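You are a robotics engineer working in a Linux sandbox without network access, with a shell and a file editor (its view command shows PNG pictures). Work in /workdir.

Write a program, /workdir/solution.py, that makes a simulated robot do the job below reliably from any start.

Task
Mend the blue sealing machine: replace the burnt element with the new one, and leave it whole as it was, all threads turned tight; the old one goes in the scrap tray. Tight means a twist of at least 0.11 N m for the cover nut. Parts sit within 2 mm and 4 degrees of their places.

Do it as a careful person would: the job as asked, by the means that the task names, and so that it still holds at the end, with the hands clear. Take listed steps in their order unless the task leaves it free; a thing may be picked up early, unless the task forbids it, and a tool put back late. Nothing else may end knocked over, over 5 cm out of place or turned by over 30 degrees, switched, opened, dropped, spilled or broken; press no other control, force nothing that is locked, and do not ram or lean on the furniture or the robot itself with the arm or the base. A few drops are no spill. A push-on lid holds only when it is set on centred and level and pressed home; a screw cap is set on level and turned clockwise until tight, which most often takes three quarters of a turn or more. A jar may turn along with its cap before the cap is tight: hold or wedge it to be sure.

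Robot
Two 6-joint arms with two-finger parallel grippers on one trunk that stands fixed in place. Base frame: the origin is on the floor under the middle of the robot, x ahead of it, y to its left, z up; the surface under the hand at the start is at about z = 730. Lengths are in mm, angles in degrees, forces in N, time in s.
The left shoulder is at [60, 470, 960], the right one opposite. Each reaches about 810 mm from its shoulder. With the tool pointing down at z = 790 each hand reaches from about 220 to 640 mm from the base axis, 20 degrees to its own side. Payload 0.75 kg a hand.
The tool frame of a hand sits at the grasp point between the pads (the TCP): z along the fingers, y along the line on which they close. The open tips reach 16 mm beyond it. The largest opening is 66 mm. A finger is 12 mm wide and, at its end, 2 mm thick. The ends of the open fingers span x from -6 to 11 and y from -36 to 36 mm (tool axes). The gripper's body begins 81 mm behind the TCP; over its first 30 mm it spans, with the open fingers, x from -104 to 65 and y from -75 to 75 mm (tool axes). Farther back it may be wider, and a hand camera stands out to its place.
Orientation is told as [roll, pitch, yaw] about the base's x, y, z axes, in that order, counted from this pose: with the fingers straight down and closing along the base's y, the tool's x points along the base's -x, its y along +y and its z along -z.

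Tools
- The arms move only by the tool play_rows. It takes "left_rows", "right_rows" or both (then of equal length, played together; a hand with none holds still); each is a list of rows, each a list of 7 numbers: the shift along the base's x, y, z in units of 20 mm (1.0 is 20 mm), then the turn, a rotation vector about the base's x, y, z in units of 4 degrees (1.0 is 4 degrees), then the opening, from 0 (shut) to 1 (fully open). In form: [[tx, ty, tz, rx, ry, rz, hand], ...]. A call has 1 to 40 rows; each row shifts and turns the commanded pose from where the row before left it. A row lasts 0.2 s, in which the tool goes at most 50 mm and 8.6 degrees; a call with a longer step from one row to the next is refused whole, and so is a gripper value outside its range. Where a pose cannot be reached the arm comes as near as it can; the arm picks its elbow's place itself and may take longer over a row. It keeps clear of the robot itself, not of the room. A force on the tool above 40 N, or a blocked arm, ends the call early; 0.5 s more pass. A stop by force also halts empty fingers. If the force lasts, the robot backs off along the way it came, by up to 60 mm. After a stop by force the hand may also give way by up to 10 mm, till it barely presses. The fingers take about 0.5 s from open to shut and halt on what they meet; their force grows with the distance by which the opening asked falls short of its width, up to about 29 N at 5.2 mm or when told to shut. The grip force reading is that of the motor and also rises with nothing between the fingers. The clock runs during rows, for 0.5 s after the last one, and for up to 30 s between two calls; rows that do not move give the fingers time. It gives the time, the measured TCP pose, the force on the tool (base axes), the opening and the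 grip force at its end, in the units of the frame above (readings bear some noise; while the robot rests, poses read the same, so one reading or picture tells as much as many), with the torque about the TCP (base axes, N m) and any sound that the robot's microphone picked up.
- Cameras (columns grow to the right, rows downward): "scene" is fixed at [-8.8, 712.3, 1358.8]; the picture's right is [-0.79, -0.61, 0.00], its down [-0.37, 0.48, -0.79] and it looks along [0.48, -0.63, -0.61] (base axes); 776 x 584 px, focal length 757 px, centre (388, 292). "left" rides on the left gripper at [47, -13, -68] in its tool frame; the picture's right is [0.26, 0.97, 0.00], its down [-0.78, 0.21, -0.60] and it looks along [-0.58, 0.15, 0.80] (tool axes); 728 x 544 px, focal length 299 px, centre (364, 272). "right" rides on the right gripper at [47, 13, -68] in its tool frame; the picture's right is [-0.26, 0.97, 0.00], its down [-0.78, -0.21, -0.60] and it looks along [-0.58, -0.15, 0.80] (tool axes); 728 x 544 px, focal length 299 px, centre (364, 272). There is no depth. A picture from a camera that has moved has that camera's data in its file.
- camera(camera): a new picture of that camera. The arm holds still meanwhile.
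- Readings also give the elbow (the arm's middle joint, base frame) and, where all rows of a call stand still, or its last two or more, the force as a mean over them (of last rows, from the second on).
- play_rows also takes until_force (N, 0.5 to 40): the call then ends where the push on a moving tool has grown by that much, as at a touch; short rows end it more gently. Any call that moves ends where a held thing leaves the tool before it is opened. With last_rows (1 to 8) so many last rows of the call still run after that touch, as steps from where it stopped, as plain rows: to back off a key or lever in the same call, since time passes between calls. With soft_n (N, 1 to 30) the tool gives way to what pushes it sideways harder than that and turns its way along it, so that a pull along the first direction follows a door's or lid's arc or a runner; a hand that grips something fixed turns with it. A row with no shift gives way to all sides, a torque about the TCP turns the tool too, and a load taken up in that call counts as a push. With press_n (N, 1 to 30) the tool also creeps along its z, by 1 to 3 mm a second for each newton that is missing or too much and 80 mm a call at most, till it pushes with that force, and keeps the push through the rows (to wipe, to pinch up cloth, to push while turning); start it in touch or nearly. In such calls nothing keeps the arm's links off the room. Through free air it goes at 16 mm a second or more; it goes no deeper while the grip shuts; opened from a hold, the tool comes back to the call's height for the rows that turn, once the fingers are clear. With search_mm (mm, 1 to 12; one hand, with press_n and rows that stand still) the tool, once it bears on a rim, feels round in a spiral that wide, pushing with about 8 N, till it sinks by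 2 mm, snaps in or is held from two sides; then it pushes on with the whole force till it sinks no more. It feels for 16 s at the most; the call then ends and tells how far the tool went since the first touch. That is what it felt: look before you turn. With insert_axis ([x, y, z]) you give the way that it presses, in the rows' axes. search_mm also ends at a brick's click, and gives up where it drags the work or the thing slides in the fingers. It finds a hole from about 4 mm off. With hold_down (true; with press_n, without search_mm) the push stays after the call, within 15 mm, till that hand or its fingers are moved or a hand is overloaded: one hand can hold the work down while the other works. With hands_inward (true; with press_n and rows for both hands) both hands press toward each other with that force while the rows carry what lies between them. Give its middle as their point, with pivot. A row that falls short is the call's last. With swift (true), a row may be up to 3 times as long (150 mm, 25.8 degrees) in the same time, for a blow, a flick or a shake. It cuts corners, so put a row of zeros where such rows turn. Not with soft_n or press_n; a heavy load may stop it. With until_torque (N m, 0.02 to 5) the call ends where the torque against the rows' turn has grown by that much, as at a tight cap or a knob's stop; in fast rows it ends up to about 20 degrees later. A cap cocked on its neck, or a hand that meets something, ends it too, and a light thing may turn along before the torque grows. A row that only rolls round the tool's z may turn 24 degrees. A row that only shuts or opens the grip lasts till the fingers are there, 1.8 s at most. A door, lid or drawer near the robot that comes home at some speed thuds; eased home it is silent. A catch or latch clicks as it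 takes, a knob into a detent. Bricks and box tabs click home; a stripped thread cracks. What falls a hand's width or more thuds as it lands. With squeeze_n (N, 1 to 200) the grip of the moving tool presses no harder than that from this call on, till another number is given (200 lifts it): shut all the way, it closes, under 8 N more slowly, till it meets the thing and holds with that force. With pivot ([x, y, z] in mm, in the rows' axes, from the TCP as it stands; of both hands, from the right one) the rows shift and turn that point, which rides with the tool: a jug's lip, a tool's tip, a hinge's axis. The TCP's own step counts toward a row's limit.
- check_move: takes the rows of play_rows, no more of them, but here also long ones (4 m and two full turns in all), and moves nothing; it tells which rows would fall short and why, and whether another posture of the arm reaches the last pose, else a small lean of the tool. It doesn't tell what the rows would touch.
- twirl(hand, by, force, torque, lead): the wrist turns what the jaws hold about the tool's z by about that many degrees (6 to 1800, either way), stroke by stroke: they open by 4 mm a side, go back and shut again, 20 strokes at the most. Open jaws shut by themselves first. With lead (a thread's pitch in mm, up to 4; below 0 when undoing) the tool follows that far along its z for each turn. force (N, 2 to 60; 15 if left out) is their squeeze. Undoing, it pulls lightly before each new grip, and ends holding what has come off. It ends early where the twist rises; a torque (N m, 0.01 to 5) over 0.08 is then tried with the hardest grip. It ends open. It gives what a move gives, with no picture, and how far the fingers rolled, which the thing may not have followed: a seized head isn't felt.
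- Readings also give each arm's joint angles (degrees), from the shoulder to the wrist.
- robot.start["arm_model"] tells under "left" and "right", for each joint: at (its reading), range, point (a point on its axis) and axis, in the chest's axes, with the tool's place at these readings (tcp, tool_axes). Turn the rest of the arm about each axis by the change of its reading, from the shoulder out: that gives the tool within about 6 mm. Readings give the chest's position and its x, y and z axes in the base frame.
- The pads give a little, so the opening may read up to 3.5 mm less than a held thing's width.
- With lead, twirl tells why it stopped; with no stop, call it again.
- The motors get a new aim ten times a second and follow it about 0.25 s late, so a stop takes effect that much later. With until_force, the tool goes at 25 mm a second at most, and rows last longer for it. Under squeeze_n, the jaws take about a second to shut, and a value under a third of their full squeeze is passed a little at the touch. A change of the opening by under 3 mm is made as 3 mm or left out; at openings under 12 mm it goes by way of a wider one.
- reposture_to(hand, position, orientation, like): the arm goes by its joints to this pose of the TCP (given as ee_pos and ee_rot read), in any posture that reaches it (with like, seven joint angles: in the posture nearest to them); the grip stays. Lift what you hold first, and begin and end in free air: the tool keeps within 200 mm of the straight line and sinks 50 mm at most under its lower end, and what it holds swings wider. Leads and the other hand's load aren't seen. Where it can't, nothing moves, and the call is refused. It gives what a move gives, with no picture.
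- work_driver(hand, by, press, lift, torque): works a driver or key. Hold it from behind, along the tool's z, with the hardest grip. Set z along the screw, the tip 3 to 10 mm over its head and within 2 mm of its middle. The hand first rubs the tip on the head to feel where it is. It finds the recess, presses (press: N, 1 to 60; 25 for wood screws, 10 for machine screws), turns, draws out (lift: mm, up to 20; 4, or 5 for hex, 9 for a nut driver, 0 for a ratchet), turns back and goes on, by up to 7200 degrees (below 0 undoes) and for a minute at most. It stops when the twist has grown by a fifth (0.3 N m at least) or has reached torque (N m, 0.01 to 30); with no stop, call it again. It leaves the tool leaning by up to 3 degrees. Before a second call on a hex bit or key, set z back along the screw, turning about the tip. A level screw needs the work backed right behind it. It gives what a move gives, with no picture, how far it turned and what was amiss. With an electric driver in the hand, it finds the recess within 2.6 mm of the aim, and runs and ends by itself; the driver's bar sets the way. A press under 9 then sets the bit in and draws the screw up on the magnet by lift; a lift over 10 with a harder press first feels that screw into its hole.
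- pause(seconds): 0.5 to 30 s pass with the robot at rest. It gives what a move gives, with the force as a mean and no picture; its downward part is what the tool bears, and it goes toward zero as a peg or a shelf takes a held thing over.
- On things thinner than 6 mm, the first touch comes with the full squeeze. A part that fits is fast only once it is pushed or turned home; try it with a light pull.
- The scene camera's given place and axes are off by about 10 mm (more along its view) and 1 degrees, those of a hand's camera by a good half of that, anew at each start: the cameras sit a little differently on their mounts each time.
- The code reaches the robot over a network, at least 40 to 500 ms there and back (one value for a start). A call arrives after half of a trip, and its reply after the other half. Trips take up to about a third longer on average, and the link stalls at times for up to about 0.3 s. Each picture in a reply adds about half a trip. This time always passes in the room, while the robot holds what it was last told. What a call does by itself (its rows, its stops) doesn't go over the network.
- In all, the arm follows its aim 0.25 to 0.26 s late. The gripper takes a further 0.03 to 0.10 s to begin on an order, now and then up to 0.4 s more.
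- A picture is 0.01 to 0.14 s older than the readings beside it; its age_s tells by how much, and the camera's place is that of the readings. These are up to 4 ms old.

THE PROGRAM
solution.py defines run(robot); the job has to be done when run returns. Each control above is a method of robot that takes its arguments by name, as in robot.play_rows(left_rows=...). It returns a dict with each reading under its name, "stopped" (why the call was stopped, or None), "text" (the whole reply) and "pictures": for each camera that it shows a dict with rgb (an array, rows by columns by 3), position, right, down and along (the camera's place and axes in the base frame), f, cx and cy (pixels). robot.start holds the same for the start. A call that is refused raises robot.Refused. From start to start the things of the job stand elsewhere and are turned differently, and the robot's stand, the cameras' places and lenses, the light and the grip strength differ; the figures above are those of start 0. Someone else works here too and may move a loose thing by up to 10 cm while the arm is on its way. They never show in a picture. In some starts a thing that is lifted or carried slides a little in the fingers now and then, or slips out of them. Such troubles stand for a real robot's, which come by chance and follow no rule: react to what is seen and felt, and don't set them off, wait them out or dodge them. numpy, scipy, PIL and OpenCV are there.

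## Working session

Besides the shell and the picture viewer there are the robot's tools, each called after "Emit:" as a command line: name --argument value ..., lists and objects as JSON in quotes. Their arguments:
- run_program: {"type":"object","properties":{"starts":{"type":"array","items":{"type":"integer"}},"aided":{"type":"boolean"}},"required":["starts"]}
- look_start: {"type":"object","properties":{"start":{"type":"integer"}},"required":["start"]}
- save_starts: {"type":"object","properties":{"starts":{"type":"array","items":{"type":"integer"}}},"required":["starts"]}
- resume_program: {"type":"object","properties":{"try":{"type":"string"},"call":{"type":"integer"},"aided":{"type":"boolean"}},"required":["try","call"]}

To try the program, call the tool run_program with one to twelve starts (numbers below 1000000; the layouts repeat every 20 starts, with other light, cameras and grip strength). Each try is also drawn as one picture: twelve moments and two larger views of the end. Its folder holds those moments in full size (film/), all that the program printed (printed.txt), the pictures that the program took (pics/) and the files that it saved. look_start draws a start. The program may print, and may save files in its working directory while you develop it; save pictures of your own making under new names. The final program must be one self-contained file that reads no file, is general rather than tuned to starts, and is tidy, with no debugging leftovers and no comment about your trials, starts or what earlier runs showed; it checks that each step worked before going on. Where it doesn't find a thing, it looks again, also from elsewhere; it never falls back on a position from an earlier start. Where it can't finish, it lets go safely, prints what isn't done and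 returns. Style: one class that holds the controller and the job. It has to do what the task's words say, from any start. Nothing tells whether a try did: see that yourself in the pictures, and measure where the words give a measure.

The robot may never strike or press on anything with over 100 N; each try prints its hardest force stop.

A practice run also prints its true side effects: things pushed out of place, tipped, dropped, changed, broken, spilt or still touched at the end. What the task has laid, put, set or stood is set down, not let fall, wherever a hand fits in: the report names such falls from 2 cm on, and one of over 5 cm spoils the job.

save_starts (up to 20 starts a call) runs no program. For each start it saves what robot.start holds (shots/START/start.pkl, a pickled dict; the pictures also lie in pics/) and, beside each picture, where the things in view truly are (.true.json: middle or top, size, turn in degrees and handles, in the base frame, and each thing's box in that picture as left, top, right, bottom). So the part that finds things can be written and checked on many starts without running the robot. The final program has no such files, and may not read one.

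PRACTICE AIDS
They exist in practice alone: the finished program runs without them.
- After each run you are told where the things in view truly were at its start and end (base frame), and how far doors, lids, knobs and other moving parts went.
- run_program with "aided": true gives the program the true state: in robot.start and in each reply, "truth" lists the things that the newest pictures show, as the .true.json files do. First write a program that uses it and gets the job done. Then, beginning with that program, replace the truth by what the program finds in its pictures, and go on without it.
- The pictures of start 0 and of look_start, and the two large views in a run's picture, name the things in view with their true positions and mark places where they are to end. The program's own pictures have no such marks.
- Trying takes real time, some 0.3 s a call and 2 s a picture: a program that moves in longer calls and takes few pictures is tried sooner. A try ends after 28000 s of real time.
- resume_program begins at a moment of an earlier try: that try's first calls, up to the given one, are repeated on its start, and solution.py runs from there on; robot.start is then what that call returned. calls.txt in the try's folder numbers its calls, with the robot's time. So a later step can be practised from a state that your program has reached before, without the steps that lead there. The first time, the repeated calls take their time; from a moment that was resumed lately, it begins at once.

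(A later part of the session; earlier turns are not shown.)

```bash
cd /workdir && cat dev/job.py
```

```text
class Mender:
    """Replaces the sealer's element with one arm, guided by that arm's hand camera.

    Poses form a tree: each body has a pose in its carrier, which is the board, the sealer or the tool.
    A lost part has no carrier; its pose tells where on the board it was last.
    """

    def __init__(self, robot):
        self.robot = robot
        self.now = dict(robot.start)
        self.hand = None
        self.opening = 66.0
        self.replies = ""
        self.todo = list(STEPS)
        self.rooms = {}
        self.absent = set()
        self.tried = []
        self.offsets = np.zeros(6)
        self.gains = np.ones(3, np.float32)
        self.level = np.eye(4)
        self.poses = {"board": np.eye(4), "sealer": np.eye(4)}
        self.carriers = {"sealer": "board", "camera": "tool", **dict.fromkeys(FINGERS, "tool")}
        for name in (*NUTS, *CAPS, "cover", OLD):
            self.poses[name], self.carriers[name] = HOMES[name], "sealer"

    # ---- where things are ----

    def layout(self, steps=None):
        """The poses of the tool and of all bodies in the board's frame, each after its trial step."""
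        steps = steps or {}
        local = {name: pose @ nudge(steps[name]) if name in steps else pose for name, pose in self.poses.items()}
        tool = self.forward(self.angles + self.offsets + steps.get("joints", 0))[0]
        placed = {"board": np.eye(4), "tool": inverse(local["board"]) @ tool}
        for name, carrier in self.carriers.items():
            placed[name] = placed[carrier] @ local[name]
        return placed

    def where(self, name):
        return self.layout()[name]

    def attach(self, name, carrier, pose=None):
        pose = self.where(name) if pose is None else pose
        self.poses[name], self.carriers[name] = inverse(self.where(carrier)) @ pose, carrier

    def lose(self, name):
        self.poses[name] = self.where(name)
        del self.carriers[name]

    def bodies(self):
        return [name for name in self.carriers if name != "camera"]

    def holding(self):
        return next((name for name in HOMES if self.carriers.get(name) == "tool"), None)

    def over(self, point, yaw=0.0):
        """The tool pointing down at a point of the sealer's frame."""
        return self.where("sealer") @ upright(point, yaw)

    def off_home(self, name):
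        """How far a part is from its place on the sealer."""
        return (inverse(self.where("sealer")) @ self.where(name))[:3, 3] - HOMES[name][:3, 3]

    def lies(self, name):
        """Whether a part lies flat on the bare board."""
        return abs(self.where(name)[2, 3]) < 3 and tilt_of(self.where(name)) < 3

    def standing(self, but):
        """The solid shapes on the board with their poses, but for those of one body."""
        layout = self.layout()
        return [(shape, layout[name]) for name in self.bodies() if name != but and self.carriers[name] != "tool"
                for shape in SHAPES[kind(name)] if shape["hides"]]

    def ground(self, places, but=None, margin=0.0):
        """The height of what stands on the board at places, or within a margin of them."""
        heights = np.zeros(places.shape[:-1])
        for shape, pose in self.standing(but):
            axes = turn((0, 0, yaw_of(pose)))
            corners, turned = apply(pose, shape["corners"]) @ axes, places[..., :2] @ axes[:2, :2]
            within = (turned > corners.min(0)[:2] - margin) & (turned < corners.max(0)[:2] + margin)
            heights = np.maximum(heights, within.all(-1) * corners[:, 2].max())
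        return heights

    def clearance(self, pose, name):
        """The least distance between other things and the hand when it comes to a pose to grip a part."""
        points = apply(pose, hand_points(GRIPS[kind(name)][2]))
        return min((apply(inverse(place), points) @ shape["planes"][:, :3].T + shape["planes"][:, 3]).max(1).min()
                   for shape, place in self.standing(name))

    def safe_height(self, route):
        """The least height of the tool at which the hand and its load pass over everything along a route."""
        held = self.holding()
        points = np.vstack([hand_points(66)[::3], hand_points(20)[::3]])
        if held:
            points = np.vstack([points, apply(self.poses[held], rim(*half_size(held), 0))])
        poses = [between(a, b, share) for a, b in zip(route, route[1:]) for share in np.linspace(0, 1, 25)]
        places = np.array([apply(raised(pose, -pose[2, 3]), points) for pose in poses])
        return max((self.ground(places, margin=15) - places[..., 2]).max() + 15, TRAVEL_Z)

    # ---- the arm ----

    def use_hand(self, hand):
        self.hand, self.spin = hand, 1 if hand == "left" else -1
        model = self.robot.start["arm_model"][hand]
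        chest = np.array(self.robot.start["chest position"])
        self.rest = np.array(model["at"])[JOINTS]
        self.ranges = np.array(model["range"])[JOINTS]
        self.pivots = np.array(model["point"])[JOINTS] + chest
        self.axes = unit(np.array(model["axis"])[JOINTS])
        self.home = frame(model["tcp"] + chest, Rotation.from_matrix(np.array(model["tool_axes"]).T).as_matrix())
        mount = Rotation.from_euler("ZYX", (90 - 14.85 * self.spin, 0, -36.62), degrees=True)
        self.poses["camera"] = frame((47.5, -12.5 * self.spin, -68), mount.as_matrix())
        self.read()
        self.aim, self.lag = self.angles + SAG, STILL

    def forward(self, angles):
        """The tool's pose in the base frame at these joint angles, and the joints' axes and pivots."""
        pose, axes, pivots = np.eye(4), [], []
        for axis, pivot, rotation in zip(self.axes, self.pivots, turn(self.axes * (angles - self.rest)[:, None])):
            axes.append(pose[:3, :3] @ axis)
            pivots.append(apply(pose, pivot))
            pose = pose @ frame(pivot - rotation @ pivot, rotation)
        return pose @ self.home, np.array(axes), np.array(pivots)

    def jacobian(self, angles):
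        pose, axes, pivots = self.forward(angles)
        return np.vstack([np.radians(np.cross(axes, pose[:3, 3] - pivots).T), axes.T])

    def solve(self, pose, angles):
        for _ in range(60):
            change = np.linalg.solve(self.jacobian(angles), gap(self.forward(angles)[0], pose))
            angles = angles + change * min(1, 15 / max(np.abs(change).max(), 1e-9))
            if np.abs(change).max() < 1e-4:
                return angles
        raise RuntimeError("a pose is out of reach")

    def angles_for(self, pose, near):
        """The joint readings at which the tool truly has this pose on the board."""
        angles = self.solve(self.poses["board"] @ pose, near + self.offsets) - self.offsets
        return angles - WRIST * 360 * np.round(angles[5] / 360)

    def radius(self, places):
        """Level distance of places on the board from the shoulder."""
        return np.linalg.norm(places[..., :2] - apply(inverse(self.poses["board"]), self.pivots[0])[:2], axis=-1)

    def within_reach(self, pose):
        shoulder = apply(inverse(self.poses["board"]), self.pivots[0])
        radius = self.radius(pose[:3, 3])
        return frame((pose[:3, 3] - shoulder) * (1, 1, 0) * (np.clip(radius, *REACH) / radius - 1)) @ pose

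    def sense(self, reading):
        return self.now[f"{self.hand}_{reading}"]

    def read(self):
        axes = Rotation.from_euler("xyz", self.sense("ee_rot"), degrees=True).as_matrix() @ DOWN
        self.angles = self.solve(frame(self.sense("ee_pos"), axes), np.array(self.sense("joint angles"))[JOINTS])
        for finger, side in FINGERS.items():
            self.poses[finger] = frame((0, side * self.sense("width") / 2, 0))

    def steer(self, aims, rest=2, **options):
        """Commands these joint angles, a row each; tells why the robot stopped, if it did."""
        steps = []
        for last, aim in zip([self.aim, *aims], aims):
            step = gap(self.forward(last)[0], self.forward(aim)[0])
            widest = 23 if np.array_equal(last[:5], aim[:5]) else 8.2
            count = int(max(np.linalg.norm(step[:3]) / 48, np.linalg.norm(step[3:]) / widest)) + 1
            steps += [step / count] * count
        rows = [[*(step / (20, 20, 20, 4, 4, 4)).tolist(), self.opening / 66] for step in steps + [STILL] * rest]
        bias, self.aim = self.aim - self.angles - self.lag, [self.aim, *aims][-1]
        for first in range(0, len(rows), 40):
            self.now.update(self.robot.play_rows(**{self.hand + "_rows": rows[first:first + 40]}, **options))
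            self.replies += self.now["text"]
            self.read()
            if self.now["stopped"]:
                self.aim, bias = self.angles, SAG
                break
        self.lag = np.clip(self.aim - self.angles - bias, -FRICTION, FRICTION)
        return self.now["stopped"]

    def follow(self, path, **options):
        """Drives the joints along a path, leading each one by its dead band."""
        bias, lag, aims = self.aim - self.angles - self.lag, self.lag, []
        for last, angles in zip([self.angles, *path], path):
            change = angles - last
            lag = lag + (np.sign(change) * FRICTION - lag) * np.minimum(np.abs(change) / 0.06, 1)
            aims.append(angles + bias + lag)
        stopped = self.steer(aims, **options)
        if not stopped:
            self.lag = np.clip(lag + path[-1] - self.angles, -FRICTION, FRICTION)
        return stopped

    def path_through(self, poses, pace):
        """Joint angles for straight moves of the tool through poses, at most about pace mm a row."""
        path, start = [self.angles], self.where("tool")
        for pose in poses:
            first = end = path[-1]
            for share in (0.25, 0.5, 0.75, 1.0):
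                end = self.angles_for(between(start, pose, share), end)
            if abs(end[5]) > 172:
                end[5] = np.sign(end[5]) * 172
            step = gap(start, pose)
            swing = abs(end[0] - first[0]) + abs(end[5] - first[5]) + np.linalg.norm(step[3:5])
            count = int(np.ceil(1.4 * max(np.linalg.norm(step[:3]) / pace, swing / 6.5, 0.1)))
            for t in np.arange(1, count + 1) / count:
                share = t - np.sin(2 * np.pi * t) / (4 * np.pi)
                angles = self.angles_for(between(start, pose, share), path[-1])
                path.append(np.r_[angles[:5], first[5] + share * (end[5] - first[5])])
            start = pose
        return path[1:]

    def move(self, *poses, pace=25.0):
        """A move through free air."""
        stopped = self.follow(self.path_through(poses, pace))
        self.aim = self.angles + SAG + np.clip(self.aim - self.angles - SAG, -FRICTION - 0.2, FRICTION + 0.2)
        if stopped:
            raise RuntimeError(f"a move was {stopped}")
        if self.sense("contact_force")[2] > 12:
            raise RuntimeError("something is in the way")
        if np.linalg.norm(gap(self.where("tool"), poses[-1])[:3]) > 30:
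            raise RuntimeError("a move fell short")

    def reach(self, pose, pace=3.0, **options):
        """A move that may meet something: the soft joints then press by what is left of the way."""
        return self.follow(self.path_through([pose], pace), **options)

    def press(self, force):
        """Leads the joints so that the tool pushes down with about this force; 0 lets it rest."""
        lead = self.jacobian(self.angles)[2] * -force * np.degrees(1) ** 2 / 1000 / STIFFNESS
        self.steer([self.angles + SAG + lead])
        self.lag = np.clip(self.aim - self.angles - SAG, -FRICTION, FRICTION)

    def roll(self, by, pace=22.0, **options):
        """Turns the wrist alone; above 0 is anticlockwise from above."""
        count = int(np.ceil(abs(by) / pace))
        return self.steer([self.aim + WRIST * self.spin * by * (k + 1) / count for k in range(count)], **options)

    def settle(self, pose, within=(1, 1, 1), tries=4):
        """Moves again and again until the tool is at a pose, to within so many mm along its own axes."""
        for _ in range(tries):
            miss = gap(np.eye(4), inverse(pose) @ self.where("tool"))
            if (np.abs(miss) < (*within, 0.8, 0.8, 0.8)).all():
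                return
            self.move(pose)

    def travel(self, pose, opening=None):
        """Goes up, across by the lowest clear route, and down to a pose."""
        start = self.where("tool")
        if np.linalg.norm(gap(start, pose) * (1, 1, 0, 1, 1, 1)) < 12 and opening is None:
            return self.move(pose)
        corners = [self.within_reach(frame((a[0, 3], b[1, 3], 0), between(start, pose, 0.5)[:3, :3]))
                   for a, b in ((start, pose), (pose, start))]
        route = min([[start, pose], *([start, corner, pose] for corner in corners)], key=self.safe_height)
        height = self.safe_height(route)
        route = [raised(stop, max(height - stop[2, 3], 0)) for stop in route]
        if opening is not None and opening != self.opening:
            if start[2, 3] < height - 15:
                self.move(route[0])
            self.opening = opening
        self.move(*route, pose)

    def grip(self, opening, squeeze=None):
        self.opening = opening
        self.steer([], rest=3, **({"squeeze_n": squeeze} if squeeze else {}))

    # ---- seeing ----

    def picture(self, camera=None):
        camera = camera or self.hand
        picture = self.robot.camera(camera=camera)["pictures"][camera]
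        axes = Rotation.from_matrix(np.array([picture[key] for key in ("right", "down", "along")]).T).as_matrix()
        rgb = picture["rgb"].astype(np.float32) * self.gains
        return {"rgb": rgb, "soft": cv2.GaussianBlur(rgb, (0, 0), 1.2), "pose": frame(picture["position"], axes),
                "f": picture["f"], "centre": np.array([picture["cx"], picture["cy"]]) - 0.5,
                "size": np.array(rgb.shape[1::-1])}

    def owner(self, name, doubts):
        """The doubted pose that a body's outline tells about, if any."""
        if name in doubts:
            return name
        if name in FINGERS:
            return "camera" if "camera" in doubts else None
        return "sealer" if self.carriers[name] == "sealer" and "sealer" in doubts else None

    def shapes(self, name, wanted):
        """A body's shapes; those whose outlines are not wanted, or are covered, only hide others."""
        mounted = {part for part, carrier in self.carriers.items() if carrier == "sealer"}
        if name != "sealer" and name not in mounted:
            mounted = set()
        return [shape if wanted and not mounted.intersection(shape["under"]) else {**shape, "colour": None}
                for shape in SHAPES[kind(name)]]

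    def fit_view(self, view, doubts, covariance=None, reaches=(6, 4, 3)):
        """Steps for the doubted poses that fit a hand picture, their covariance, and the outlines expected and found."""
        names = self.bodies()
        owners = [self.owner(name, doubts) for name in names]
        bodies = [self.shapes(name, owner) for name, owner in zip(names, owners)]
< truncated lines 298-559 >
...self.sense("width") < width + 1.5:
            self.lose(name)
            raise RuntimeError(f"the fingers missed the {name}")
        tool, carrier = self.where("tool"), self.carriers[name]
        self.attach(name, "tool", pose @ flat((0, 0, 0), yaw_of(inverse(pose) @ tool) + 90 * (kind(name) not in ROUND)))
        self.poses[name][1, 3] = 0
        for force in (13, 17, 21, 25) if name in CAPS and carrier == "sealer" else ():
            if gap(tool, self.where("tool"))[2] < 3:
                self.press(-force)
        risen = gap(tool, self.where("tool"))[2]
        self.follow(self.path_through([raised(tool, risen + height) for height in (4, 9, 16)], 3))
        self.check_hold()
        if name in NUTS and carrier == "sealer":
            self.look()
        if "sealer" in self.absent or gap(tool, self.where("tool"))[2] < 4:
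            self.reach(tool)
            self.release(name, carrier, pose)
            raise RuntimeError(f"the {name} does not come free")
        self.tried = []

    def fetch(self, name):
        """Takes up a part that is to be fitted; if the hand has to lean for it, it is first moved into the open."""
        self.pick(name)
        if kind(name) in ROUND and tilt_of(self.poses[name]) > LEAN / 2:
            self.rooms[name] = self.find_room(name)
            self.put(name)
            self.pick(name)

    def dropped(self):
        """Tells whether the held part has left the fingers; it is then lost."""
        name = self.holding()
        if name and self.sense("width") < GRIPS[kind(name)][1] - 4:
            self.lose(name)
            self.poses[name][2, 3] = self.ground(self.poses[name][:3, 3])
            return True
        return False

    def check_hold(self):
        if self.dropped():
            raise RuntimeError("a part slipped out of the fingers")

    def look_in_hand(self, name):
        """Sees how the held part sits in the fingers, also if it has slid or swung."""
        self.check_hold()
        view = self.picture()
        if not self.look(name, view=view):
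            ways = (0,) if kind(name) in ROUND else (0, -12, 12, -24, 24)
            poses = [frame((slide, 0, TIP), turn((0, swing, 0))) @ frame((0, 0, -TIP)) @ self.poses[name]
                     for slide in ways for swing in ways]
            share, pose = self.best_fit(name, "tool", poses, SLIPPED[kind(name)], view)
            if share > 0.55:
                self.poses[name] = pose
                self.look(name, view=view)

    def carrying(self, name, pose):
        """The tool pose that brings the held part to a pose."""
        return pose @ inverse(self.poses[name])

    def put(self, name):
        """Sets the held part down in its room; a room where that fails is given up."""
        room = self.rooms.pop(name) if name in self.rooms else self.find_room(name)
        self.travel(raised(self.carrying(name, room), 18))
        self.look_in_hand(name)
        tool = self.carrying(name, room)
        tool = raised(tool, max(room[2, 3] + TIP - tool[2, 3], 0))
        self.settle(raised(tool, 6), (2, 2, 1.5), tries=2)
        self.check_hold()
        self.reach(raised(tool, -2))
        if gap(tool, self.where("tool"))[2] > 8:
            raise RuntimeError(f"the {name} does not come down")
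        self.rooms[name] = room
        self.release(name, "board", room)

    def release(self, name, carrier, pose):
        self.press(0)
        self.grip(GRIPS[kind(name)][2])
        self.attach(name, carrier, pose)
        self.move(raised(self.where("tool"), 22), pace=8)

    def seat_pose(self, name, height, shift=(0, 0)):
        """The tool pose that holds a part over its place on the sealer, its underside at a height."""
        yaw = -90 if name == CAPS[1] else 0
        return self.carrying(name, self.where("sealer") @ flat((*(HOMES[name][:2, 3] + shift), height), yaw))

    def insert(self, name):
        """Sets the held part on its pins: a light touch, then nudges until they slip into its holes."""
        entry, seat = SEATS[kind(name)]

        def height():
            return self.off_home(name)[2] + HOMES[name][2, 3]

        self.travel(self.seat_pose(name, entry + 12))
        for attempt in range(10):
            self.look_in_hand(name)
            if "sealer" in self.absent:
                raise RuntimeError("the sealer is not where it was")
            shift = apply(flat((0, 0, 0), 137.5 * attempt), (0.7 * np.sqrt(attempt), 0, 0))[:2]
            self.settle(self.seat_pose(name, entry + 3, shift), (1.3, 1.3, 2.5), tries=3)
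            self.reach(self.seat_pose(name, entry - 4, shift), pace=2)
            for _ in range(6):
                self.check_hold()
                entered = height() < entry - 3.2
                self.reach(self.seat_pose(name, seat - 1.5, self.off_home(name)[:2]) if entered else
                           self.seat_pose(name, height() - 1.2, shift), pace=2)
                push = self.sense("contact_force")[2]
                if entered and height() < seat + (4 if push > 13 else 2):
                    return
                if push > 17:
                    break
            self.press(0)
            self.move(raised(self.where("tool"), entry + 9 - height()), pace=3)
        raise RuntimeError(f"the {name} does not go on")

    # ---- the nuts ----

    def rise(self, nut):
        return self.off_home(nut)[2]

    def on_stud(self, nut):
        return np.linalg.norm(self.off_home(nut)[:2]) < 3 and abs(self.rise(nut)) < THREAD + 4

    def nut_grasp(self, nut, yaw=0.0, deep=False):
        """The tool round a nut on its stud: clear of the cover's ridge, or deep with the nut amid the pads."""
        tips = PLATE + 8 if deep else max(RIDGE_TOP + 1.3, PLATE + self.rise(nut) + 7)
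        return self.over((*HOMES[nut][:2, 3], tips + TIP), yaw) @ frame((-2.3 if deep else -1.0, 0, 0))

    def off_axis(self, nut):
        return np.linalg.norm(gap(self.where("tool"), self.where(nut))[:2])

    def wrist_for(self, pose):
        return self.angles_for(pose, self.angles * (1 - WRIST))[5]

    def straddle(self, nut, pose):
        """Brings the open fingers round a nut: from above, unless they are there already."""
        swing = self.spin * (self.wrist_for(pose) - self.angles[5])
        if abs(swing) > 95:
            self.roll(swing)
        if self.off_axis(nut) > 3 and gap(pose, self.where("tool"))[2] > 8:
            self.settle(raised(pose, self.where(nut)[2, 3] + 21 + TIP - pose[2, 3]), (2, 1.5, 2))
        self.settle(pose, (1.1, 1.5, 1), tries=6)

    def let_nut_go(self, nut, opening):
        """Opens the fingers; if they have crept off the nut's axis, lifts them clear of it."""
        self.press(0)
        self.grip(opening)
        if self.off_axis(nut) > 4.5:
            self.move(raised(self.where("tool"), 18), pace=8)

    def see_nut(self, nut):
        """Looks at a nut between the open fingers, and so at how high it stands."""
        self.poses[nut] = raised(HOMES[nut], self.rise(nut))
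        self.roll(self.spin * (self.wrist_for(self.nut_grasp(nut)) - self.angles[5]))
        if self.look(nut, (0, 0.5, 1, 0, 0, 0)):
            return
        self.locate("sealer")
        self.travel(raised(self.nut_grasp(nut), 15), 30.0)
        if not self.look(nut, (0, 0.5, 3, 0, 0, 0)):
            self.lose(nut)
            raise RuntimeError(f"the {nut} is not on its stud")

    def stroke(self, nut, by, behind):
        """Spins a free nut. The grip is light, so that the sealer is not dragged, but firmer if the nut is behind."""
        yaw = -self.spin * self.wrist_for(self.nut_grasp(nut)) - by / 2
        self.straddle(nut, self.nut_grasp(nut, yaw))
        self.grip(0, 8 + 5 * float(np.clip(behind - 1, 0, 2)))
        self.press(5.5)
        self.roll(by)
        self.let_nut_go(nut, 30.0)
        self.see_nut(nut)

    def wrench(self, nut, by, pace, **options):
        """Turns a nut a little with the hardest grip; tells whether the torque stopped it."""
        self.straddle(nut, self.nut_grasp(nut, -by / 2, deep=True))
        self.grip(0, 200)
        if self.sense("width") < GRIPS["nut"][1] - 3.5:
            raise RuntimeError(f"the fingers missed the {nut}")
        self.press(0)
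        stopped = self.roll(by, pace, **options)
        self.let_nut_go(nut, 27.0)
        return "torque" in (stopped or "")

    def go_to_nut(self, nut):
        self.locate("sealer")
        self.travel(raised(self.nut_grasp(nut), 15), 30.0)
        self.see_nut(nut)

    def unscrew(self, nut):
        self.attach(nut, "sealer")
        self.go_to_nut(nut)
        spun = self.rise(nut) - 0.6
        if spun < 1:
            self.wrench(nut, 70, 6)
            self.move(self.nut_grasp(nut))
            self.grip(30.0)
            spun = 0
        for _ in range(12):
            self.stroke(nut, STROKE, spun - self.rise(nut))
            spun += 0.9 * PITCH
            if spun > THREAD and self.rise(nut) > THREAD - 0.8 * (spun - THREAD):
                return
        raise RuntimeError(f"the {nut} does not come loose")

    def tighten(self, nut):
        """Spins a nut down to just above its seat, then turns it till the torque rises and the pads slip."""
        if self.on_stud(nut) and (self.carriers[nut] == "sealer" or self.rise(nut) < THREAD - 1.5):
            self.attach(nut, "sealer")
            self.go_to_nut(nut)
            left = self.rise(nut) - 1
        else:
            self.fetch(nut)
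            self.insert(nut)
            self.let_nut_go(nut, 30.0)
            self.attach(nut, "sealer", self.where("sealer") @ raised(HOMES[nut], THREAD))
            self.see_nut(nut)
            left = THREAD
        while (rise := max(left, self.rise(nut) - 2)) > 0.6:
            if left < -4:
                self.lose(nut)
                raise RuntimeError(f"the {nut} does not go down")
            by = min(STROKE, 360 * (rise - 0.3) / PITCH)
            self.stroke(nut, -by, self.rise(nut) - max(left, 1))
            left -= by / 360 * PITCH
        self.grip(27.0)
        if not any(self.wrench(nut, -80, 3, until_torque=TIGHT) for _ in range(20)):
            raise RuntimeError(f"the {nut} does not get tight")
        for _ in range(2):
            self.wrench(nut, -24, 1)
        self.move(raised(self.where("tool"), 20), pace=8)
        self.check_home(nut)

    # ---- the job ----

    def check_home(self, name):
        """Looks from above whether a part sits in its place."""
        self.attach(name, "sealer", self.where("sealer") @ HOMES[name])
        place = apply(self.where("sealer"), HOMES[name][:3, 3] * (0, 0.5, 0))
        for yaw in (0, -45):
            if self.look(name, SEATED[kind(name)], self.view_from(place, TRAVEL_Z, yaw)):
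                if abs(self.off_home(name)[2]) < 2.5 and tilt_of(self.poses[name]) < 2:
                    return
        self.lose(name)
        raise RuntimeError(f"the {name} does not sit in its place")

    def survey(self, name):
        """Finds the new element, and notes the two blocks that bear it as things in the hand's way."""
        self.locate(name)
        if self.where(name)[2, 3] > 10:
            self.attach("blocks", "board", self.where(name))

    def park(self, name):
        """Takes a part off the sealer and sets it down on the board."""
        if not self.lies(name):
            if name in NUTS and self.on_stud(name):
                self.unscrew(name)
            self.rooms[name] = self.find_room(name)
            self.pick(name)
            self.put(name)
            if not self.look(name):
                self.locate(name)
        if not self.lies(name):
            raise RuntimeError(f"the {name} does not lie on the board")

    def in_tray(self, name):
        self.locate("tray")
        self.rooms[name] = self.where("tray") @ frame((0, 0, 4))
        if self.carriers[name] == "board":
            self.locate(name)
        ends = apply(inverse(self.where("tray")) @ self.where(name), dots((0,), (-98, 98), 0))
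        return (np.abs(ends) < (36, 125, 9)).all()

    def scrap(self, name):
        if not self.in_tray(name):
            self.pick(name)
            self.in_tray(name)
            self.put(name)
            if not self.in_tray(name):
                raise RuntimeError(f"the {name} is not in the tray")

    def fit(self, name):
        """Takes a part up and sets it on its pins; a cap is pressed till it snaps."""
        if name == "cover" and self.lies(name):
            self.travel(self.over((0, 20, 135), -90), 66.0)
            if not self.look():
                self.locate("sealer")
        if name == NEW:
            self.rooms.setdefault(name, self.where(name))
        self.fetch(name)
        self.replies = ""
        self.insert(name)
        for force in (14, 20, 26) if name in CAPS else ():
            self.press(force)
            if "snap" in self.replies:
                break
        self.release(name, "sealer", self.where("sealer") @ HOMES[name])
        self.check_home(name)
        if name in CAPS and "snap" not in self.replies:
            raise RuntimeError(f"the {name} did not snap on")

    def inspect(self, name):
        self.scrap(OLD)
        self.locate(name)
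        view = self.picture()
        for part in (*NUTS, *CAPS, "cover"):
            if not self.look(part, SEATED[kind(part)], view):
                self.check_home(part)

    def recover(self):
        """After a mishap: lifts the hand clear, sets down what it holds and finds what is lost."""
        if not self.hand:
            return
        self.dropped()
        self.press(0)
        if not self.holding() and self.opening == 0:
            self.grip(min(self.sense("width") + 8, 66))
        tool = self.where("tool")
        self.reach(raised(tool, max(TRAVEL_Z - tool[2, 3], 0)), pace=10)
        if not self.dropped() and self.holding():
            self.put(self.holding())
        for name in HOMES:
            if name in self.poses and name not in self.carriers:
                self.locate(name)

    def attempt(self, action, *arguments):
        """Does something; gives what went wrong, if anything."""
        try:
            action(*arguments)
        except (RuntimeError, ValueError, self.robot.Refused) as mishap:
            return str(mishap)
        return None

    def run(self):
        mishaps = []
        while self.todo and len(mishaps) < 6:
            step, name = self.todo[0]
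            mishap = (mishaps and self.attempt(self.recover)) or self.attempt(getattr(self, step), name)
            if mishap:
                mishaps.append(mishap)
            else:
                mishaps, self.todo = [], self.todo[1:]
        if self.todo:
            self.attempt(self.recover)
            print(f"Stopped because {mishaps[-1]}. Not done:", "; ".join(" ".join(step) for step in self.todo))
        else:
            self.attempt(self.travel, self.over((-20, 0, 240)))
            print("The sealer is mended.")
```

```bash
cd /workdir && sed -n 296,562p dev/job.py
```

```text
        owners = [self.owner(name, doubts) for name in names]
        bodies = [self.shapes(name, owner) for name, owner in zip(names, owners)]

        def poses(x, which=names):
            layout = self.layout(dict(zip(doubts, x.reshape(-1, 6))))
            back = inverse(layout["camera"])
            return [back @ layout[name] for name in which]

        start = np.zeros((len(doubts), 6))
        for index, name in enumerate(doubts):
            if name in names:
                placed = poses(start)
                scene = [(shape, pose) for body, pose in zip(bodies, placed) for shape in body]
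                own = [(shape, pose) for body, pose, owner in zip(bodies, placed, owners) if owner == name
                       for shape in body if shape["colour"]]
                start[index] = best_step(view, own, scene, placed[names.index(name)], doubts[name])
        if covariance is None:
            covariance = np.diag(np.maximum(np.ravel(list(doubts.values())), 1e-3) ** 2)
        x, covariance, expected, found = fit(view, bodies, poses, start.ravel(), covariance, reaches)
        return dict(zip(doubts, x.reshape(-1, 6))), covariance, dict(zip(doubts, zip(expected, found)))

    def look(self, name="sealer", doubt=None, view=None):
        """Corrects the pose of a body from a hand picture, and tells whether that body shows.

        The sealer's pose is corrected with it, unless the body lies apart on the board.
        Bodies that should show and do not are noted as absent.
        """
        usual = HELD if self.carriers[name] == "tool" else ASKEW if tilt_of(self.poses[name]) > 2 else LOOSE
        loose = {"cover": PLAY} if self.carriers.get("cover") == "sealer" and name != "cover" else {}
        doubts = {"board": LEVEL, "sealer": SLID, **loose, name: doubt or usual.get(kind(name), LOOSE[kind(name)])}
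        self.poses["board"] = self.level
        steps, _, outlines = self.fit_view(view or self.picture(), doubts)
        bodies = {name} if self.carriers[name] == "board" else {name, "sealer"}
        shown = {body for body in bodies if share_found(*outlines[body]) > 0.45}
        self.absent = {body for body in bodies - shown if outlines[body][0].sum() > 12}
        if outlines["sealer"][1].sum() < 50:
            shown.discard("sealer")
        for body in shown.union(["board"] if shown else [], loose if "sealer" in shown else []):
            self.poses[body] = self.poses[body] @ nudge(steps[body])
        return name in shown

    def free_of_twin(self, name, places):
        """Whether a part could be at these places without being where its like is known to be."""
        if TWINS.get(name) not in self.carriers:
            return True
        return np.linalg.norm(places - self.where(TWINS[name])[:3, 3], axis=-1) > 1.7 * half_size(name)[0]

    def rests(self, name):
        """Whether a loose part is borne by what stands under it, neither sunk into that nor in the air."""
        points = apply(self.where(name), dots((0,), np.linspace(-1, 1, 9) * half_size(name)[1], 0))
        return abs((points[:, 2] - self.ground(points, name)).min()) < 18

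    def best_fit(self, name, carrier, poses, doubt, view):
        """Fits a body to a picture from each of some poses; gives the best share of outline and that pose."""
        kept, results = (dict(self.poses), dict(self.carriers)), [(0.0, None)]
        for pose in poses:
            self.poses[name], self.carriers[name] = pose, carrier
            for scale, reaches in ((1, (14, 10, 6, 4)), (0.5, (6, 4, 3))):
                steps, _, outlines = self.fit_view(view, {name: np.array(doubt) * scale}, reaches=reaches)
                self.poses[name] = self.poses[name] @ nudge(steps[name])
            if carrier == "tool" or name not in HOMES or (self.rests(name) and
                                                          self.free_of_twin(name, self.where(name)[:3, 3])):
                results.append((share_found(*outlines[name], max(half_size(name)[1], 12)), self.poses[name]))
        self.poses, self.carriers = kept
        return max(results, key=lambda result: result[0])

    def scorer(self, view, marks):
        layout = self.layout()
        screens = [(shape, inverse(layout["camera"]) @ layout[name]) for name in self.bodies()
                   if self.carriers[name] == "tool" for shape in SHAPES[kind(name)] if shape["hides"]]
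        return mark_scorer(view, layout["camera"], marks, screens)

    def spot(self, name, view, centre, radius):
        """Seeks a loose thing round a place, by its colours and then its outline; gives that share and its pose."""
        colours = self.scorer(view, MARKS[kind(name)])

        def score(guesses):
            allowed = (self.radius(guesses) < REACH[1] + 60) & (guesses[:, 2] > -3)
            return colours(guesses) * allowed * self.free_of_twin(name, guesses[:, :3])

        yaw, swing = (yaw_of(self.where(name)), 45) if name == "sealer" else (0, 0 if kind(name) in ROUND else 90)
        guesses = scatter((*centre[:2], 0, 0, 0, yaw), (radius, radius, 0, 0, 0, swing), int(radius * 400))
        if name in HOMES:
            guesses[:, 2] = self.ground(guesses, name)
        share, pose = 0.0, None
        for rise, doubt in LYING[kind(name)]:
            strides = np.multiply(doubt, (1, 1, doubt[3] > 0, 1, 1, 1))
            best = climb(score, guesses + (0, 0, rise, 0, 0, 0), strides, 4 if doubt[3] else 2)
            found = self.best_fit(name, "board", [guessed(g) for g, merit in zip(*best) if merit > 0.55], doubt, view)
            if found[0] > share + 0.03:
                share, pose = found
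        if share and tilt_of(pose) < 3:
            pose, floor = flat(pose[:3, 3], yaw_of(pose)), self.ground(pose[:3, 3], name) if name in HOMES else 0
            if pose[2, 3] < floor + 5 and floor < 10:
                pose[2, 3] = floor
        return share, pose

    def view_from(self, place, height, yaw=0.0):
        """A picture from above a place on the board; empty fingers are opened for it."""
        pose = self.within_reach(flat((*place[:2], 0), yaw_of(self.where("sealer")) + yaw) @ upright((10, 0, 0)))
        self.travel(raised(pose, max(height, self.safe_height([pose, pose]))), None if self.holding() else 66.0)
        return self.picture()

    def lookouts(self):
        return apply(self.where("sealer"), [(x, y, 0) for x, y in LOOKOUTS])

    def confirm(self, name, pose):
        """Looks closely at where a loose thing should be, and takes its pose if it is there or near."""
        height = 190 if name == "tray" else max(TRAVEL_Z, pose[2, 3] + 120)
        view = self.view_from(pose[:3, 3], height, 0 if self.radius(pose[:3, 3]) > REACH[0] - 30 else 90 * self.spin)
        if name in self.carriers and self.look(name, view=view):
            return True
        share, pose = self.spot(name, view, pose[:3, 3], 60)
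        if share < 0.66:
            return False
        self.attach(name, "board", pose)
        return self.look(name, view=view)

    def locate(self, name):
        """Finds a loose thing: where it was, else round there, else anywhere on the board."""
        stands = [(place, 0) for place in self.lookouts()]
        if name in self.poses:
            last = self.where(name) if name in self.carriers else self.poses[name]
            if self.confirm(name, last):
                return
            stands[:0] = [(last[:3, 3], yaw) for yaw in (0, 110, -110)]
        for place, yaw in stands:
            view = self.view_from(place, 220, yaw)
            share, pose = self.spot(name, view, self.where("tool")[:3, 3], 260)
            if share > 0.4 and self.confirm(name, pose):
                return
        raise RuntimeError(f"the {name} was not found")

    def find_room(self, name):
        """A bare place on the board where a part can be set down and taken up again."""
        half, held = half_size(name), self.holding() == name
        yaw = yaw_of(self.where(name if held and kind(name) in ROUND else "sealer"))
        x, y = np.maximum(half + 10, (22, 26))
        marks = [("wood", dots(np.linspace(-x, x, 9), np.linspace(-y, y, 13), 0))]

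        def leeway(room):
            tools = [self.grasps(name, room)[0], *([self.carrying(name, room)] if held else [])]
            return min(13, *(self.clearance(tool, name) for tool in tools))

        lookouts = np.roll(self.lookouts(), 0 if kind(name) in ROUND else -1, axis=0)
        for margin, lookout in itertools.product((22, 9), lookouts[self.radius(lookouts) < REACH[1]]):
            view = self.view_from(lookout, 220)
            self.look(view=view)
            rooms = scatter((*lookout, 0, 0, yaw), (170, 170, 0, 0, 0, 0), 12000)
            rooms = rooms[(self.radius(rooms) > REACH[0]) & (self.radius(rooms) < REACH[1])]
            rooms = rooms[self.scorer(view, marks)(rooms) > 0.93]
            edges = rooms[:, None, :3] + apply(flat((0, 0, 0), yaw), rim(*half, 0))
            rooms = rooms[self.ground(edges, name, margin).max(1) == 0]
            rooms = rooms[np.argsort(np.linalg.norm(rooms[:, :3] - lookout, axis=1))][:600]
            leeways = [leeway(guessed(room)) for room in rooms]
            if max(leeways, default=0) > margin / 3:
                return guessed(rooms[np.argmax(leeways)])
        raise RuntimeError(f"there is no room for the {name}")

    def sight_sealer(self, view, centre, radius):
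        """How well the whole sealer shows in a picture, and its rough pose in the base frame."""
        guesses = scatter((*centre[:2], BOARD_Z, 0, 0, 0), (radius, radius, 0, 0, 0, 180), 150000)
        score = mark_scorer(view, view["pose"], MARKS["whole sealer"])
        (guess,), (merit,) = climb(score, guesses, (12, 12, 0, 0, 0, 6), 1)
        return merit, guessed(guess)

    def balance(self, view):
        """Takes the colour cast out of later pictures, going by the board's wood."""
        pixels = project(view, apply(inverse(self.where("camera")), dots(range(-100, 100, 5), range(-300, 300, 5), 0)))
        rgb = pixels_at(view["soft"], pixels[((pixels > 0) & (pixels < view["size"])).all(1)][None])[0]
        red, _, blue = rgb.T
        wood = rgb[(red > 50) & (red < 250) & (red > 1.15 * blue) & (red < 2.5 * blue)]
        if len(wood) > 50:
            self.gains = self.gains * (unit(WOOD) / np.median(unit(wood), axis=0)).astype(np.float32)

    def calibrate(self, _):
        """Finds the sealer, and learns the joints' offsets and the camera's mount from several looks at it."""
        self.offsets, self.poses["cover"] = np.zeros(6), HOMES["cover"]
        for camera in ("scene", "left", "right"):
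            merit, self.poses["board"] = self.sight_sealer(self.picture(camera), (400, 0), 400)
            if merit > 0.7:
                break
        else:
            raise RuntimeError("the sealer was not found")
        hand, idle = ("left", "right") if self.poses["board"][1, 3] > 0 else ("right", "left")
        self.use_hand(idle)
        self.move(inverse(self.poses["board"]) @ upright((330, 470 * self.spin, 1040)))
        self.use_hand(hand)
        self.move(upright((0, 0, 210), 0 if abs(yaw_of(self.poses["board"])) < 90 else 180))
        view = self.picture()
        self.poses["board"] = self.sight_sealer(view, self.poses["board"][:3, 3], 150)[1]
        tool = inverse(self.poses["camera"])
        fingers = [(SHAPES[finger][0], tool @ self.poses[finger]) for finger in FINGERS]
        step = best_step(view, fingers, [], tool, (4, 4, 8, 0, 0, 0))
        self.poses["camera"] = nudge(-step) @ self.poses["camera"]
        doubts = {"joints": (1.5, 1.5, 1.5, 3, 3, 3), "camera": (4, 4, 6, 0.4, 0.4, 0.4),
                  "board": (25, 25, 5, 0.3, 0.3, 5), "cover": (0.7, 0.7, 0, 0, 0, 0.4), "sealer": STILL}
        covariance = np.diag(np.maximum(np.ravel(list(doubts.values())), 1e-3) ** 2)
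        reaches = (30, 24, 16, 10, 6, 4, 3)
        for stand in (None, (0, 0, 150, 0, 66), (0, -20, 150, 80, 30), (-10, 0, 150, 170, 50), (0, 40, 140, -90, 20),
                      (-50, 110, 160, -40, 66), (-50, -90, 160, 20, 40), (0, 0, 130, 0, 66)):
            if stand:
                before, self.opening = self.angles, stand[4]
                self.move(upright(stand[:3], stand[3]))
                covariance[:6, :6] += np.eye(6) * (0.02 + 0.006 * np.abs(self.angles - before)[:5].max()) ** 2
                view, reaches = self.picture(), (16, 10, 6, 4, 3, 3)
            steps, covariance, outlines = self.fit_view(view, doubts, covariance, reaches)
            if share_found(*outlines["sealer"]) < 0.3:
                raise RuntimeError("the sealer is not where it was seen")
            self.offsets = self.offsets + steps.pop("joints")
            for name, step in steps.items():
                self.poses[name] = self.poses[name] @ nudge(step)
            if not stand:
                self.balance(view)
        self.attach("trunk", "board", inverse(self.poses["board"]))
        self.level = self.poses["board"]

    # ---- handling parts ----

    def grasps(self, name, pose):
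        """The tool poses that grip a part lying at this pose, the handiest first."""
        point = GRIPS[kind(name)][0]
        if kind(name) in ROUND:
            yaw, pads = yaw_of(self.where("sealer")), frame((2, 0, 10))
            straight = [upright(apply(pose, point), yaw + extra) for extra in (0, -90, 90, -45, 45, 180)]
            leans = [pads @ frame(axes=turn((0, lean, 0))) @ inverse(pads) for lean in (LEAN, -LEAN)]
            return straight + [grasp @ lean for grasp in straight for lean in leans if pose[2, 3] < 3]
        first = 0 if abs(yaw_of(inverse(self.where("sealer")) @ pose)) < 90 else 180
        return [pose @ flat((0, 0, 0), first + extra) @ upright(point, -90) for extra in (0, 180)]

    def best_grasp(self, name, pose):
        """Which grasp to use: the first that has room, keeps the joints off their stops and has not failed."""
        def merit(which, grasp):
            angles = self.angles_for(grasp, self.angles * (1 - WRIST))
            free = (angles > self.ranges[:, 0] + 3).all() and (angles < self.ranges[:, 1] - 3).all()
            failures = self.tried.count((name, which)) if kind(name) in ROUND and self.lies(name) else 0
            return min(self.clearance(grasp, name), 2.5) - 3 * failures + 100 * (free and abs(angles[5]) < 165)
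        return int(np.argmax([merit(*option) for option in enumerate(self.grasps(name, pose))]))

    def approach(self, name):
        """Brings the open fingers round a part, looking again and again on the way."""
        guide = "sealer" if self.carriers[name] == "sealer" else name
        self.locate(guide)
        which = self.best_grasp(name, self.where(name))
        self.tried.append((name, which))
        if self.clearance(self.grasps(name, self.where(name))[which], name) < -8:
            raise RuntimeError(f"the hand has no room at the {name}")
        self.travel(backed(self.grasps(name, self.where(name))[which], 25), GRIPS[kind(name)][2])
        for height in (14, 0, None):
            self.look(guide)
            if guide in self.absent:
                raise RuntimeError(f"the {guide} is not where it was")
            grasp = self.grasps(name, self.where(name))[which]
            if height == 0 and kind(name) in STRIPS and grasp[2, 3] < TIP + 5:
                self.reach(grasp)
                self.press(4)
            elif height is not None:
                self.settle(backed(grasp, height), (1, 1, 1.5 if height else 1), tries=3)

    def pick(self, name):
        self.approach(name)
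        pose, width = self.where(name), GRIPS[kind(name)][1]
        self.grip(0, 200)
        if not width - 3.5 < self.sense("width") < width + 1.5:
            self.lose(name)
            raise RuntimeError(f"the fingers missed the {name}")
        tool, carrier = self.where("tool"), self.carriers[name]
```

```bash
cd /workdir && awk '/checkpoint fit_cover/,0' runs/046_start71/log.txt | grep -vE "^      \." | cut -c1-220 | head -150
```

```text
== checkpoint fit_cover 452 867.2
look 109 [454] board:0.86/207[ 0.   -0.19  0.01] sealer:0.85/161[ 0.66 -0.09 -0.04] cover:1.00/64[-0.14  0.06  0.22] nut 1:0.89/46[ 0.35 -0.56  0.01]
look 110 [456] board:0.05/110[ 0.12 -0.06  0.  ] sealer:0.15/37[0.02 0.63 0.21] cover:0.15/37[0.   0.04 0.02] nut 1:0.00/72[0. 0. 0.]
== MISHAP tighten ('nut 1',) RuntimeError('the nut 1 is not where it was') approach <- pick <- fetch <- tighten <- wrapped
   truth 
== checkpoint mishap1 456 873.5
look 111 [460] board:0.65/199[ 0.24 -0.22  0.03] sealer:0.85/152[ 0.37 -0.07 -0.07] cover:1.00/63[-0.08  0.05  0.14] nut 1:0.00/47[0. 0. 0.]
spot 112 [460] nut 1 in board of 2 0.87 [-113.14   77.49   -0.06] yaw 0.0 tilt 0.0
look 113 [460] board:0.85/206[ 0.24 -0.22  0.01] sealer:0.85/152[ 0.37 -0.07 -0.07] cover:1.00/63[-0.07  0.05  0.14] nut 1:0.87/54[-0.   -0.05 -0.01]
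look 114 [462] board:0.87/114[-0.05  0.03  0.02] sealer:0.68/41[ 0.31 -0.3   0.06] cover:0.00/0[0. 0. 0.] nut 1:0.99/73[0.04 0.43 0.03]
look 115 [464] board:0.89/97[ 0.18 -0.05  0.02] sealer:0.55/23[ 0.06 -0.56  0.04] cover:0.00/0[0. 0. 0.] nut 1:1.00/74[-0.14 -0.19  0.01]
look 116 [467] board:0.95/81[ 0.29 -0.05  0.04] sealer:0.32/5[ 0.02 -0.16  0.01] cover:0.00/0[0. 0. 0.] nut 1:0.96/76[0.31 0.37 0.02]
look 117 [471] board:0.80/90[ 0.27 -0.21 -0.01] sealer:0.80/90[-0.18 -0.25 -0.41] cover:0.98/46[ 0.09 -0.2   0.03] nut 1:0.74/60[-0.65 -0.02 -2.56]
look 118 [480] board:0.86/169[ 0.63 -0.08 -0.1 ] sealer:0.86/169[-0.12 -0.1   0.1 ] cover:1.00/50[-0.08  0.48  0.22] nut 1:0.90/75[-0.19  0.35]
   rise 6.35 [] []
look 119 [489] board:0.81/163[ 0.9  -0.22 -0.01] sealer:0.81/163[-1.   -0.46 -0.22] cover:1.00/45[0.21 0.25 0.16] nut 1:0.80/76[-0.09 -0.74]
   rise 5.61 [] []
look 120 [497] board:0.80/163[ 0.49 -0.11 -0.07] sealer:0.80/163[ 0.13  0.46 -0.1 ] cover:1.00/44[0.24 0.14 0.09] nut 1:0.79/76[-0.07 -0.78]
   rise 4.82 [] []
look 121 [510] board:0.83/164[ 0.66 -0.04 -0.08] sealer:0.83/164[-0.4   0.16  0.1 ] cover:1.00/47[ 0.13 -0.03  0.08] nut 1:0.85/76[-0.03 -0.76]
   rise 4.06 [] []
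look 122 [520] board:0.81/161[ 0.67 -0.07 -0.08] sealer:0.81/161[-1.42  0.41  0.72] cover:1.00/44[-0.09 -0.01  0.1 ] nut 1:0.81/76[-0.08 -1.1 ]
   rise 2.96 [] []
look 123 [530] board:0.83/165[ 0.76 -0.14 -0.02] sealer:0.83/165[ 0.07 -0.3   0.13] cover:1.00/47[-0.08 -0.01  0.02] nut 1:0.84/76[-0.04 -0.96]
   rise 2.00 [] []
look 124 [538] board:0.78/162[ 0.66 -0.13 -0.05] sealer:0.78/162[-0.37  0.24  0.  ] cover:1.00/45[0.07 0.04 0.  ] nut 1:0.74/76[-0.   -0.72]
   rise 1.28 [] []
   wrench -80 False [ 2.22 -0.37 21.89]
   wrench -80 False [-0.61 -0.84 22.54]
   [557] stopped in row 7 (left hand): the torque grew by the amount asked; the commanded pose is now the measured one
   wrench -80 True [ 2.4  -0.03 23.6 ]
   wrench -24 False [ 0.49 -0.34 23.61]
   wrench -24 False [ 0.9  -0.1  23.49]
look 125 [579] board:0.96/401[-0.11 -0.18  0.12] sealer:0.96/401[0.73 0.83 0.56] cover:1.00/125[-0.54 -0.67 -0.67] nut 1:0.85/68[ 0.01 -0.27 -0.99]
   truth 
== checkpoint tighten_nut1 579 1124.6
look 126 [581] board:0.87/229[ 0.06 -0.21  0.07] sealer:0.85/183[ 0.6  -0.33 -0.03] cover:1.00/46[-0.02 -0.14  0.22] nut 2:0.93/46[ 0.53 -0.34  0.01]
look 127 [583] board:0.93/156[ 0.72 -0.15  0.2 ] sealer:0.93/84[1.13 0.05 0.1 ] cover:0.79/14[-0.03  0.2   0.  ] nut 2:0.94/72[-0.25  0.24 -0.1 ]
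look 128 [586] board:0.86/137[ 0.57 -0.19  0.12] sealer:0.77/64[ 0.57  0.41 -0.1 ] cover:0.78/14[ 0.   -0.06  0.02] nut 2:0.94/74[-0.35  0.27 -0.09]
look 129 [588] board:0.87/96[ 0.49 -0.06 -0.01] sealer:0.92/20[1.17 0.34 0.04] cover:0.81/10[ 0.   -0.19  0.02] nut 2:0.86/76[ 0.21 -0.16 -0.08]
look 130 [592] board:0.92/363[ 0.21 -0.09  0.23] sealer:0.92/363[-0.08  0.28  0.11] cover:0.98/132[ 0.04  0.18 -0.05] nut 2:0.91/59[ 0.07  0.04 -0.16]
look 131 [602] board:0.93/368[ 0.2  -0.08  0.17] sealer:0.93/368[-0.1   0.06 -0.  ] cover:0.98/125[-0.07  0.02  0.04] nut 2:1.00/76[-0.59 -0.34]
   rise 5.66 [] []
look 132 [612] board:0.94/363[ 0.16 -0.12  0.13] sealer:0.94/363[ 0.08 -0.05 -0.02] cover:0.99/124[-0.01  0.01  0.  ] nut 2:0.98/76[-0.58 -0.84]
   rise 4.82 [] []
look 133 [622] board:0.95/360[ 0.27 -0.09  0.18] sealer:0.95/360[-0.01 -0.05 -0.08] cover:0.99/124[-0.    0.    0.01] nut 2:1.00/76[-0.57 -0.94]
   rise 3.88 [] []
look 134 [632] board:0.92/338[ 0.11 -0.13  0.14] sealer:0.92/338[0.08 0.16 0.08] cover:0.98/123[-0.    0.03 -0.  ] nut 2:0.92/75[-0.59 -0.8 ]
   rise 3.08 [] []
look 135 [642] board:0.94/353[ 0.27 -0.06  0.18] sealer:0.94/353[-0.22  0.17 -0.03] cover:0.99/123[ 0.   -0.03 -0.  ] nut 2:0.96/75[-0.58 -0.8 ]
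   rise 2.28 [] []
look 136 [653] board:0.93/372[ 0.17 -0.1   0.13] sealer:0.93/372[ 0.13 -0.07  0.02] cover:0.99/126[-0.02 -0.02  0.01] nut 2:0.96/75[-0.6  -0.94]
   rise 1.34 [] []
   [659] stopped in row 17 (left hand): the held thing left the tool; the commanded pose is now the measured one
look 137 [664] board:0.91/503[-0.05  0.01  0.2 ] sealer:0.91/503[-0.3   0.42  0.09] cover:0.98/219[ 0.43 -0.11 -0.13] nut 2:0.91/70[-0.64 -0.17]
   rise 1.17 [] []
   wrench -80 False [ 1.99 -0.33 22.84]
   wrench -80 False [ 1.15  0.82 22.74]
   wrench -80 False [ 2.09  0.65 22.53]
   wrench -80 False [ 0.34  0.54 22.52]
   wrench -80 False [ 1.51  1.12 22.3 ]
   [710] stopped in row 7 (left hand): the torque grew by the amount asked; the commanded pose is now the measured one
   wrench -80 True [ 2.68 -0.14 22.8 ]
   wrench -24 False [-0.14  1.07 22.12]
   wrench -24 False [-0.52 -0.69 23.74]
look 138 [731] board:0.95/441[ 0.15 -0.25  0.15] sealer:0.95/441[-0.4   0.48  0.04] cover:1.00/120[-0.35 -0.01  0.09] nut 2:0.89/55[ 0.08 -0.5  -0.21]
   truth 
== checkpoint tighten_nut2 731 1442.7
look 139 [733] board:0.91/303[-1.32  0.24 -0.35] sealer:0.82/80[1.6  1.58 0.22] cover:0.86/11[0.41 0.34 0.06] tray:0.94/223[ 0.08  0.47 -0.18 -0.05]
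look 140 [735] board:0.86/298[ 0.11  0.14 -0.13] sealer:0.64/65[0.4  0.34 0.04] cover:0.32/5[ 0.2  -0.04  0.05] old element:0.92/233[ 0.14 -0.21  0.26  0.01]
look 141 [737] board:0.95/441[ 0.19 -0.17  0.09] sealer:0.95/441[ 0.35  0.31 -0.01] cover:1.00/122[-0.02 -0.02  0.01]
look 142 [738] board:0.95/441[ 0.09 -0.1   0.05] sealer:0.95/441[ 0.11 -0.06  0.03] cover:1.00/122[ 0.    0.06 -0.01] nut 1:0.85/67[-0.03  0.02  0.45]
look 143 [738] board:0.95/441[ 0.09 -0.11  0.04] sealer:0.95/441[0.01 0.   0.  ] cover:1.00/122[-0.01 -0.   -0.  ] nut 2:0.89/53[ 0.05 -0.06 -0.22]
look 144 [738] board:0.95/441[ 0.09 -0.1   0.06] sealer:0.95/441[-0.01 -0.01 -0.  ] cover:1.00/122[-0.01  0.01  0.  ] cap 1:0.98/35[-0.07  0.06 -0.04]
look 145 [738] board:0.95/441[ 0.08 -0.1   0.05] sealer:0.95/441[ 0.01  0.01 -0.  ] cover:1.00/122[ 0.01 -0.01  0.  ] cap 2:0.86/42[ 0.02 -0.01  0.04]
look 146 [738] board:0.95/441[ 0.09 -0.1   0.05] sealer:0.95/441[-0.01 -0.   -0.  ] cover:1.00/122[ 0.02 -0.03 -0.07  0.05  0.04  0.01]
   truth 
== checkpoint inspect_sealer 738 1454.9
```

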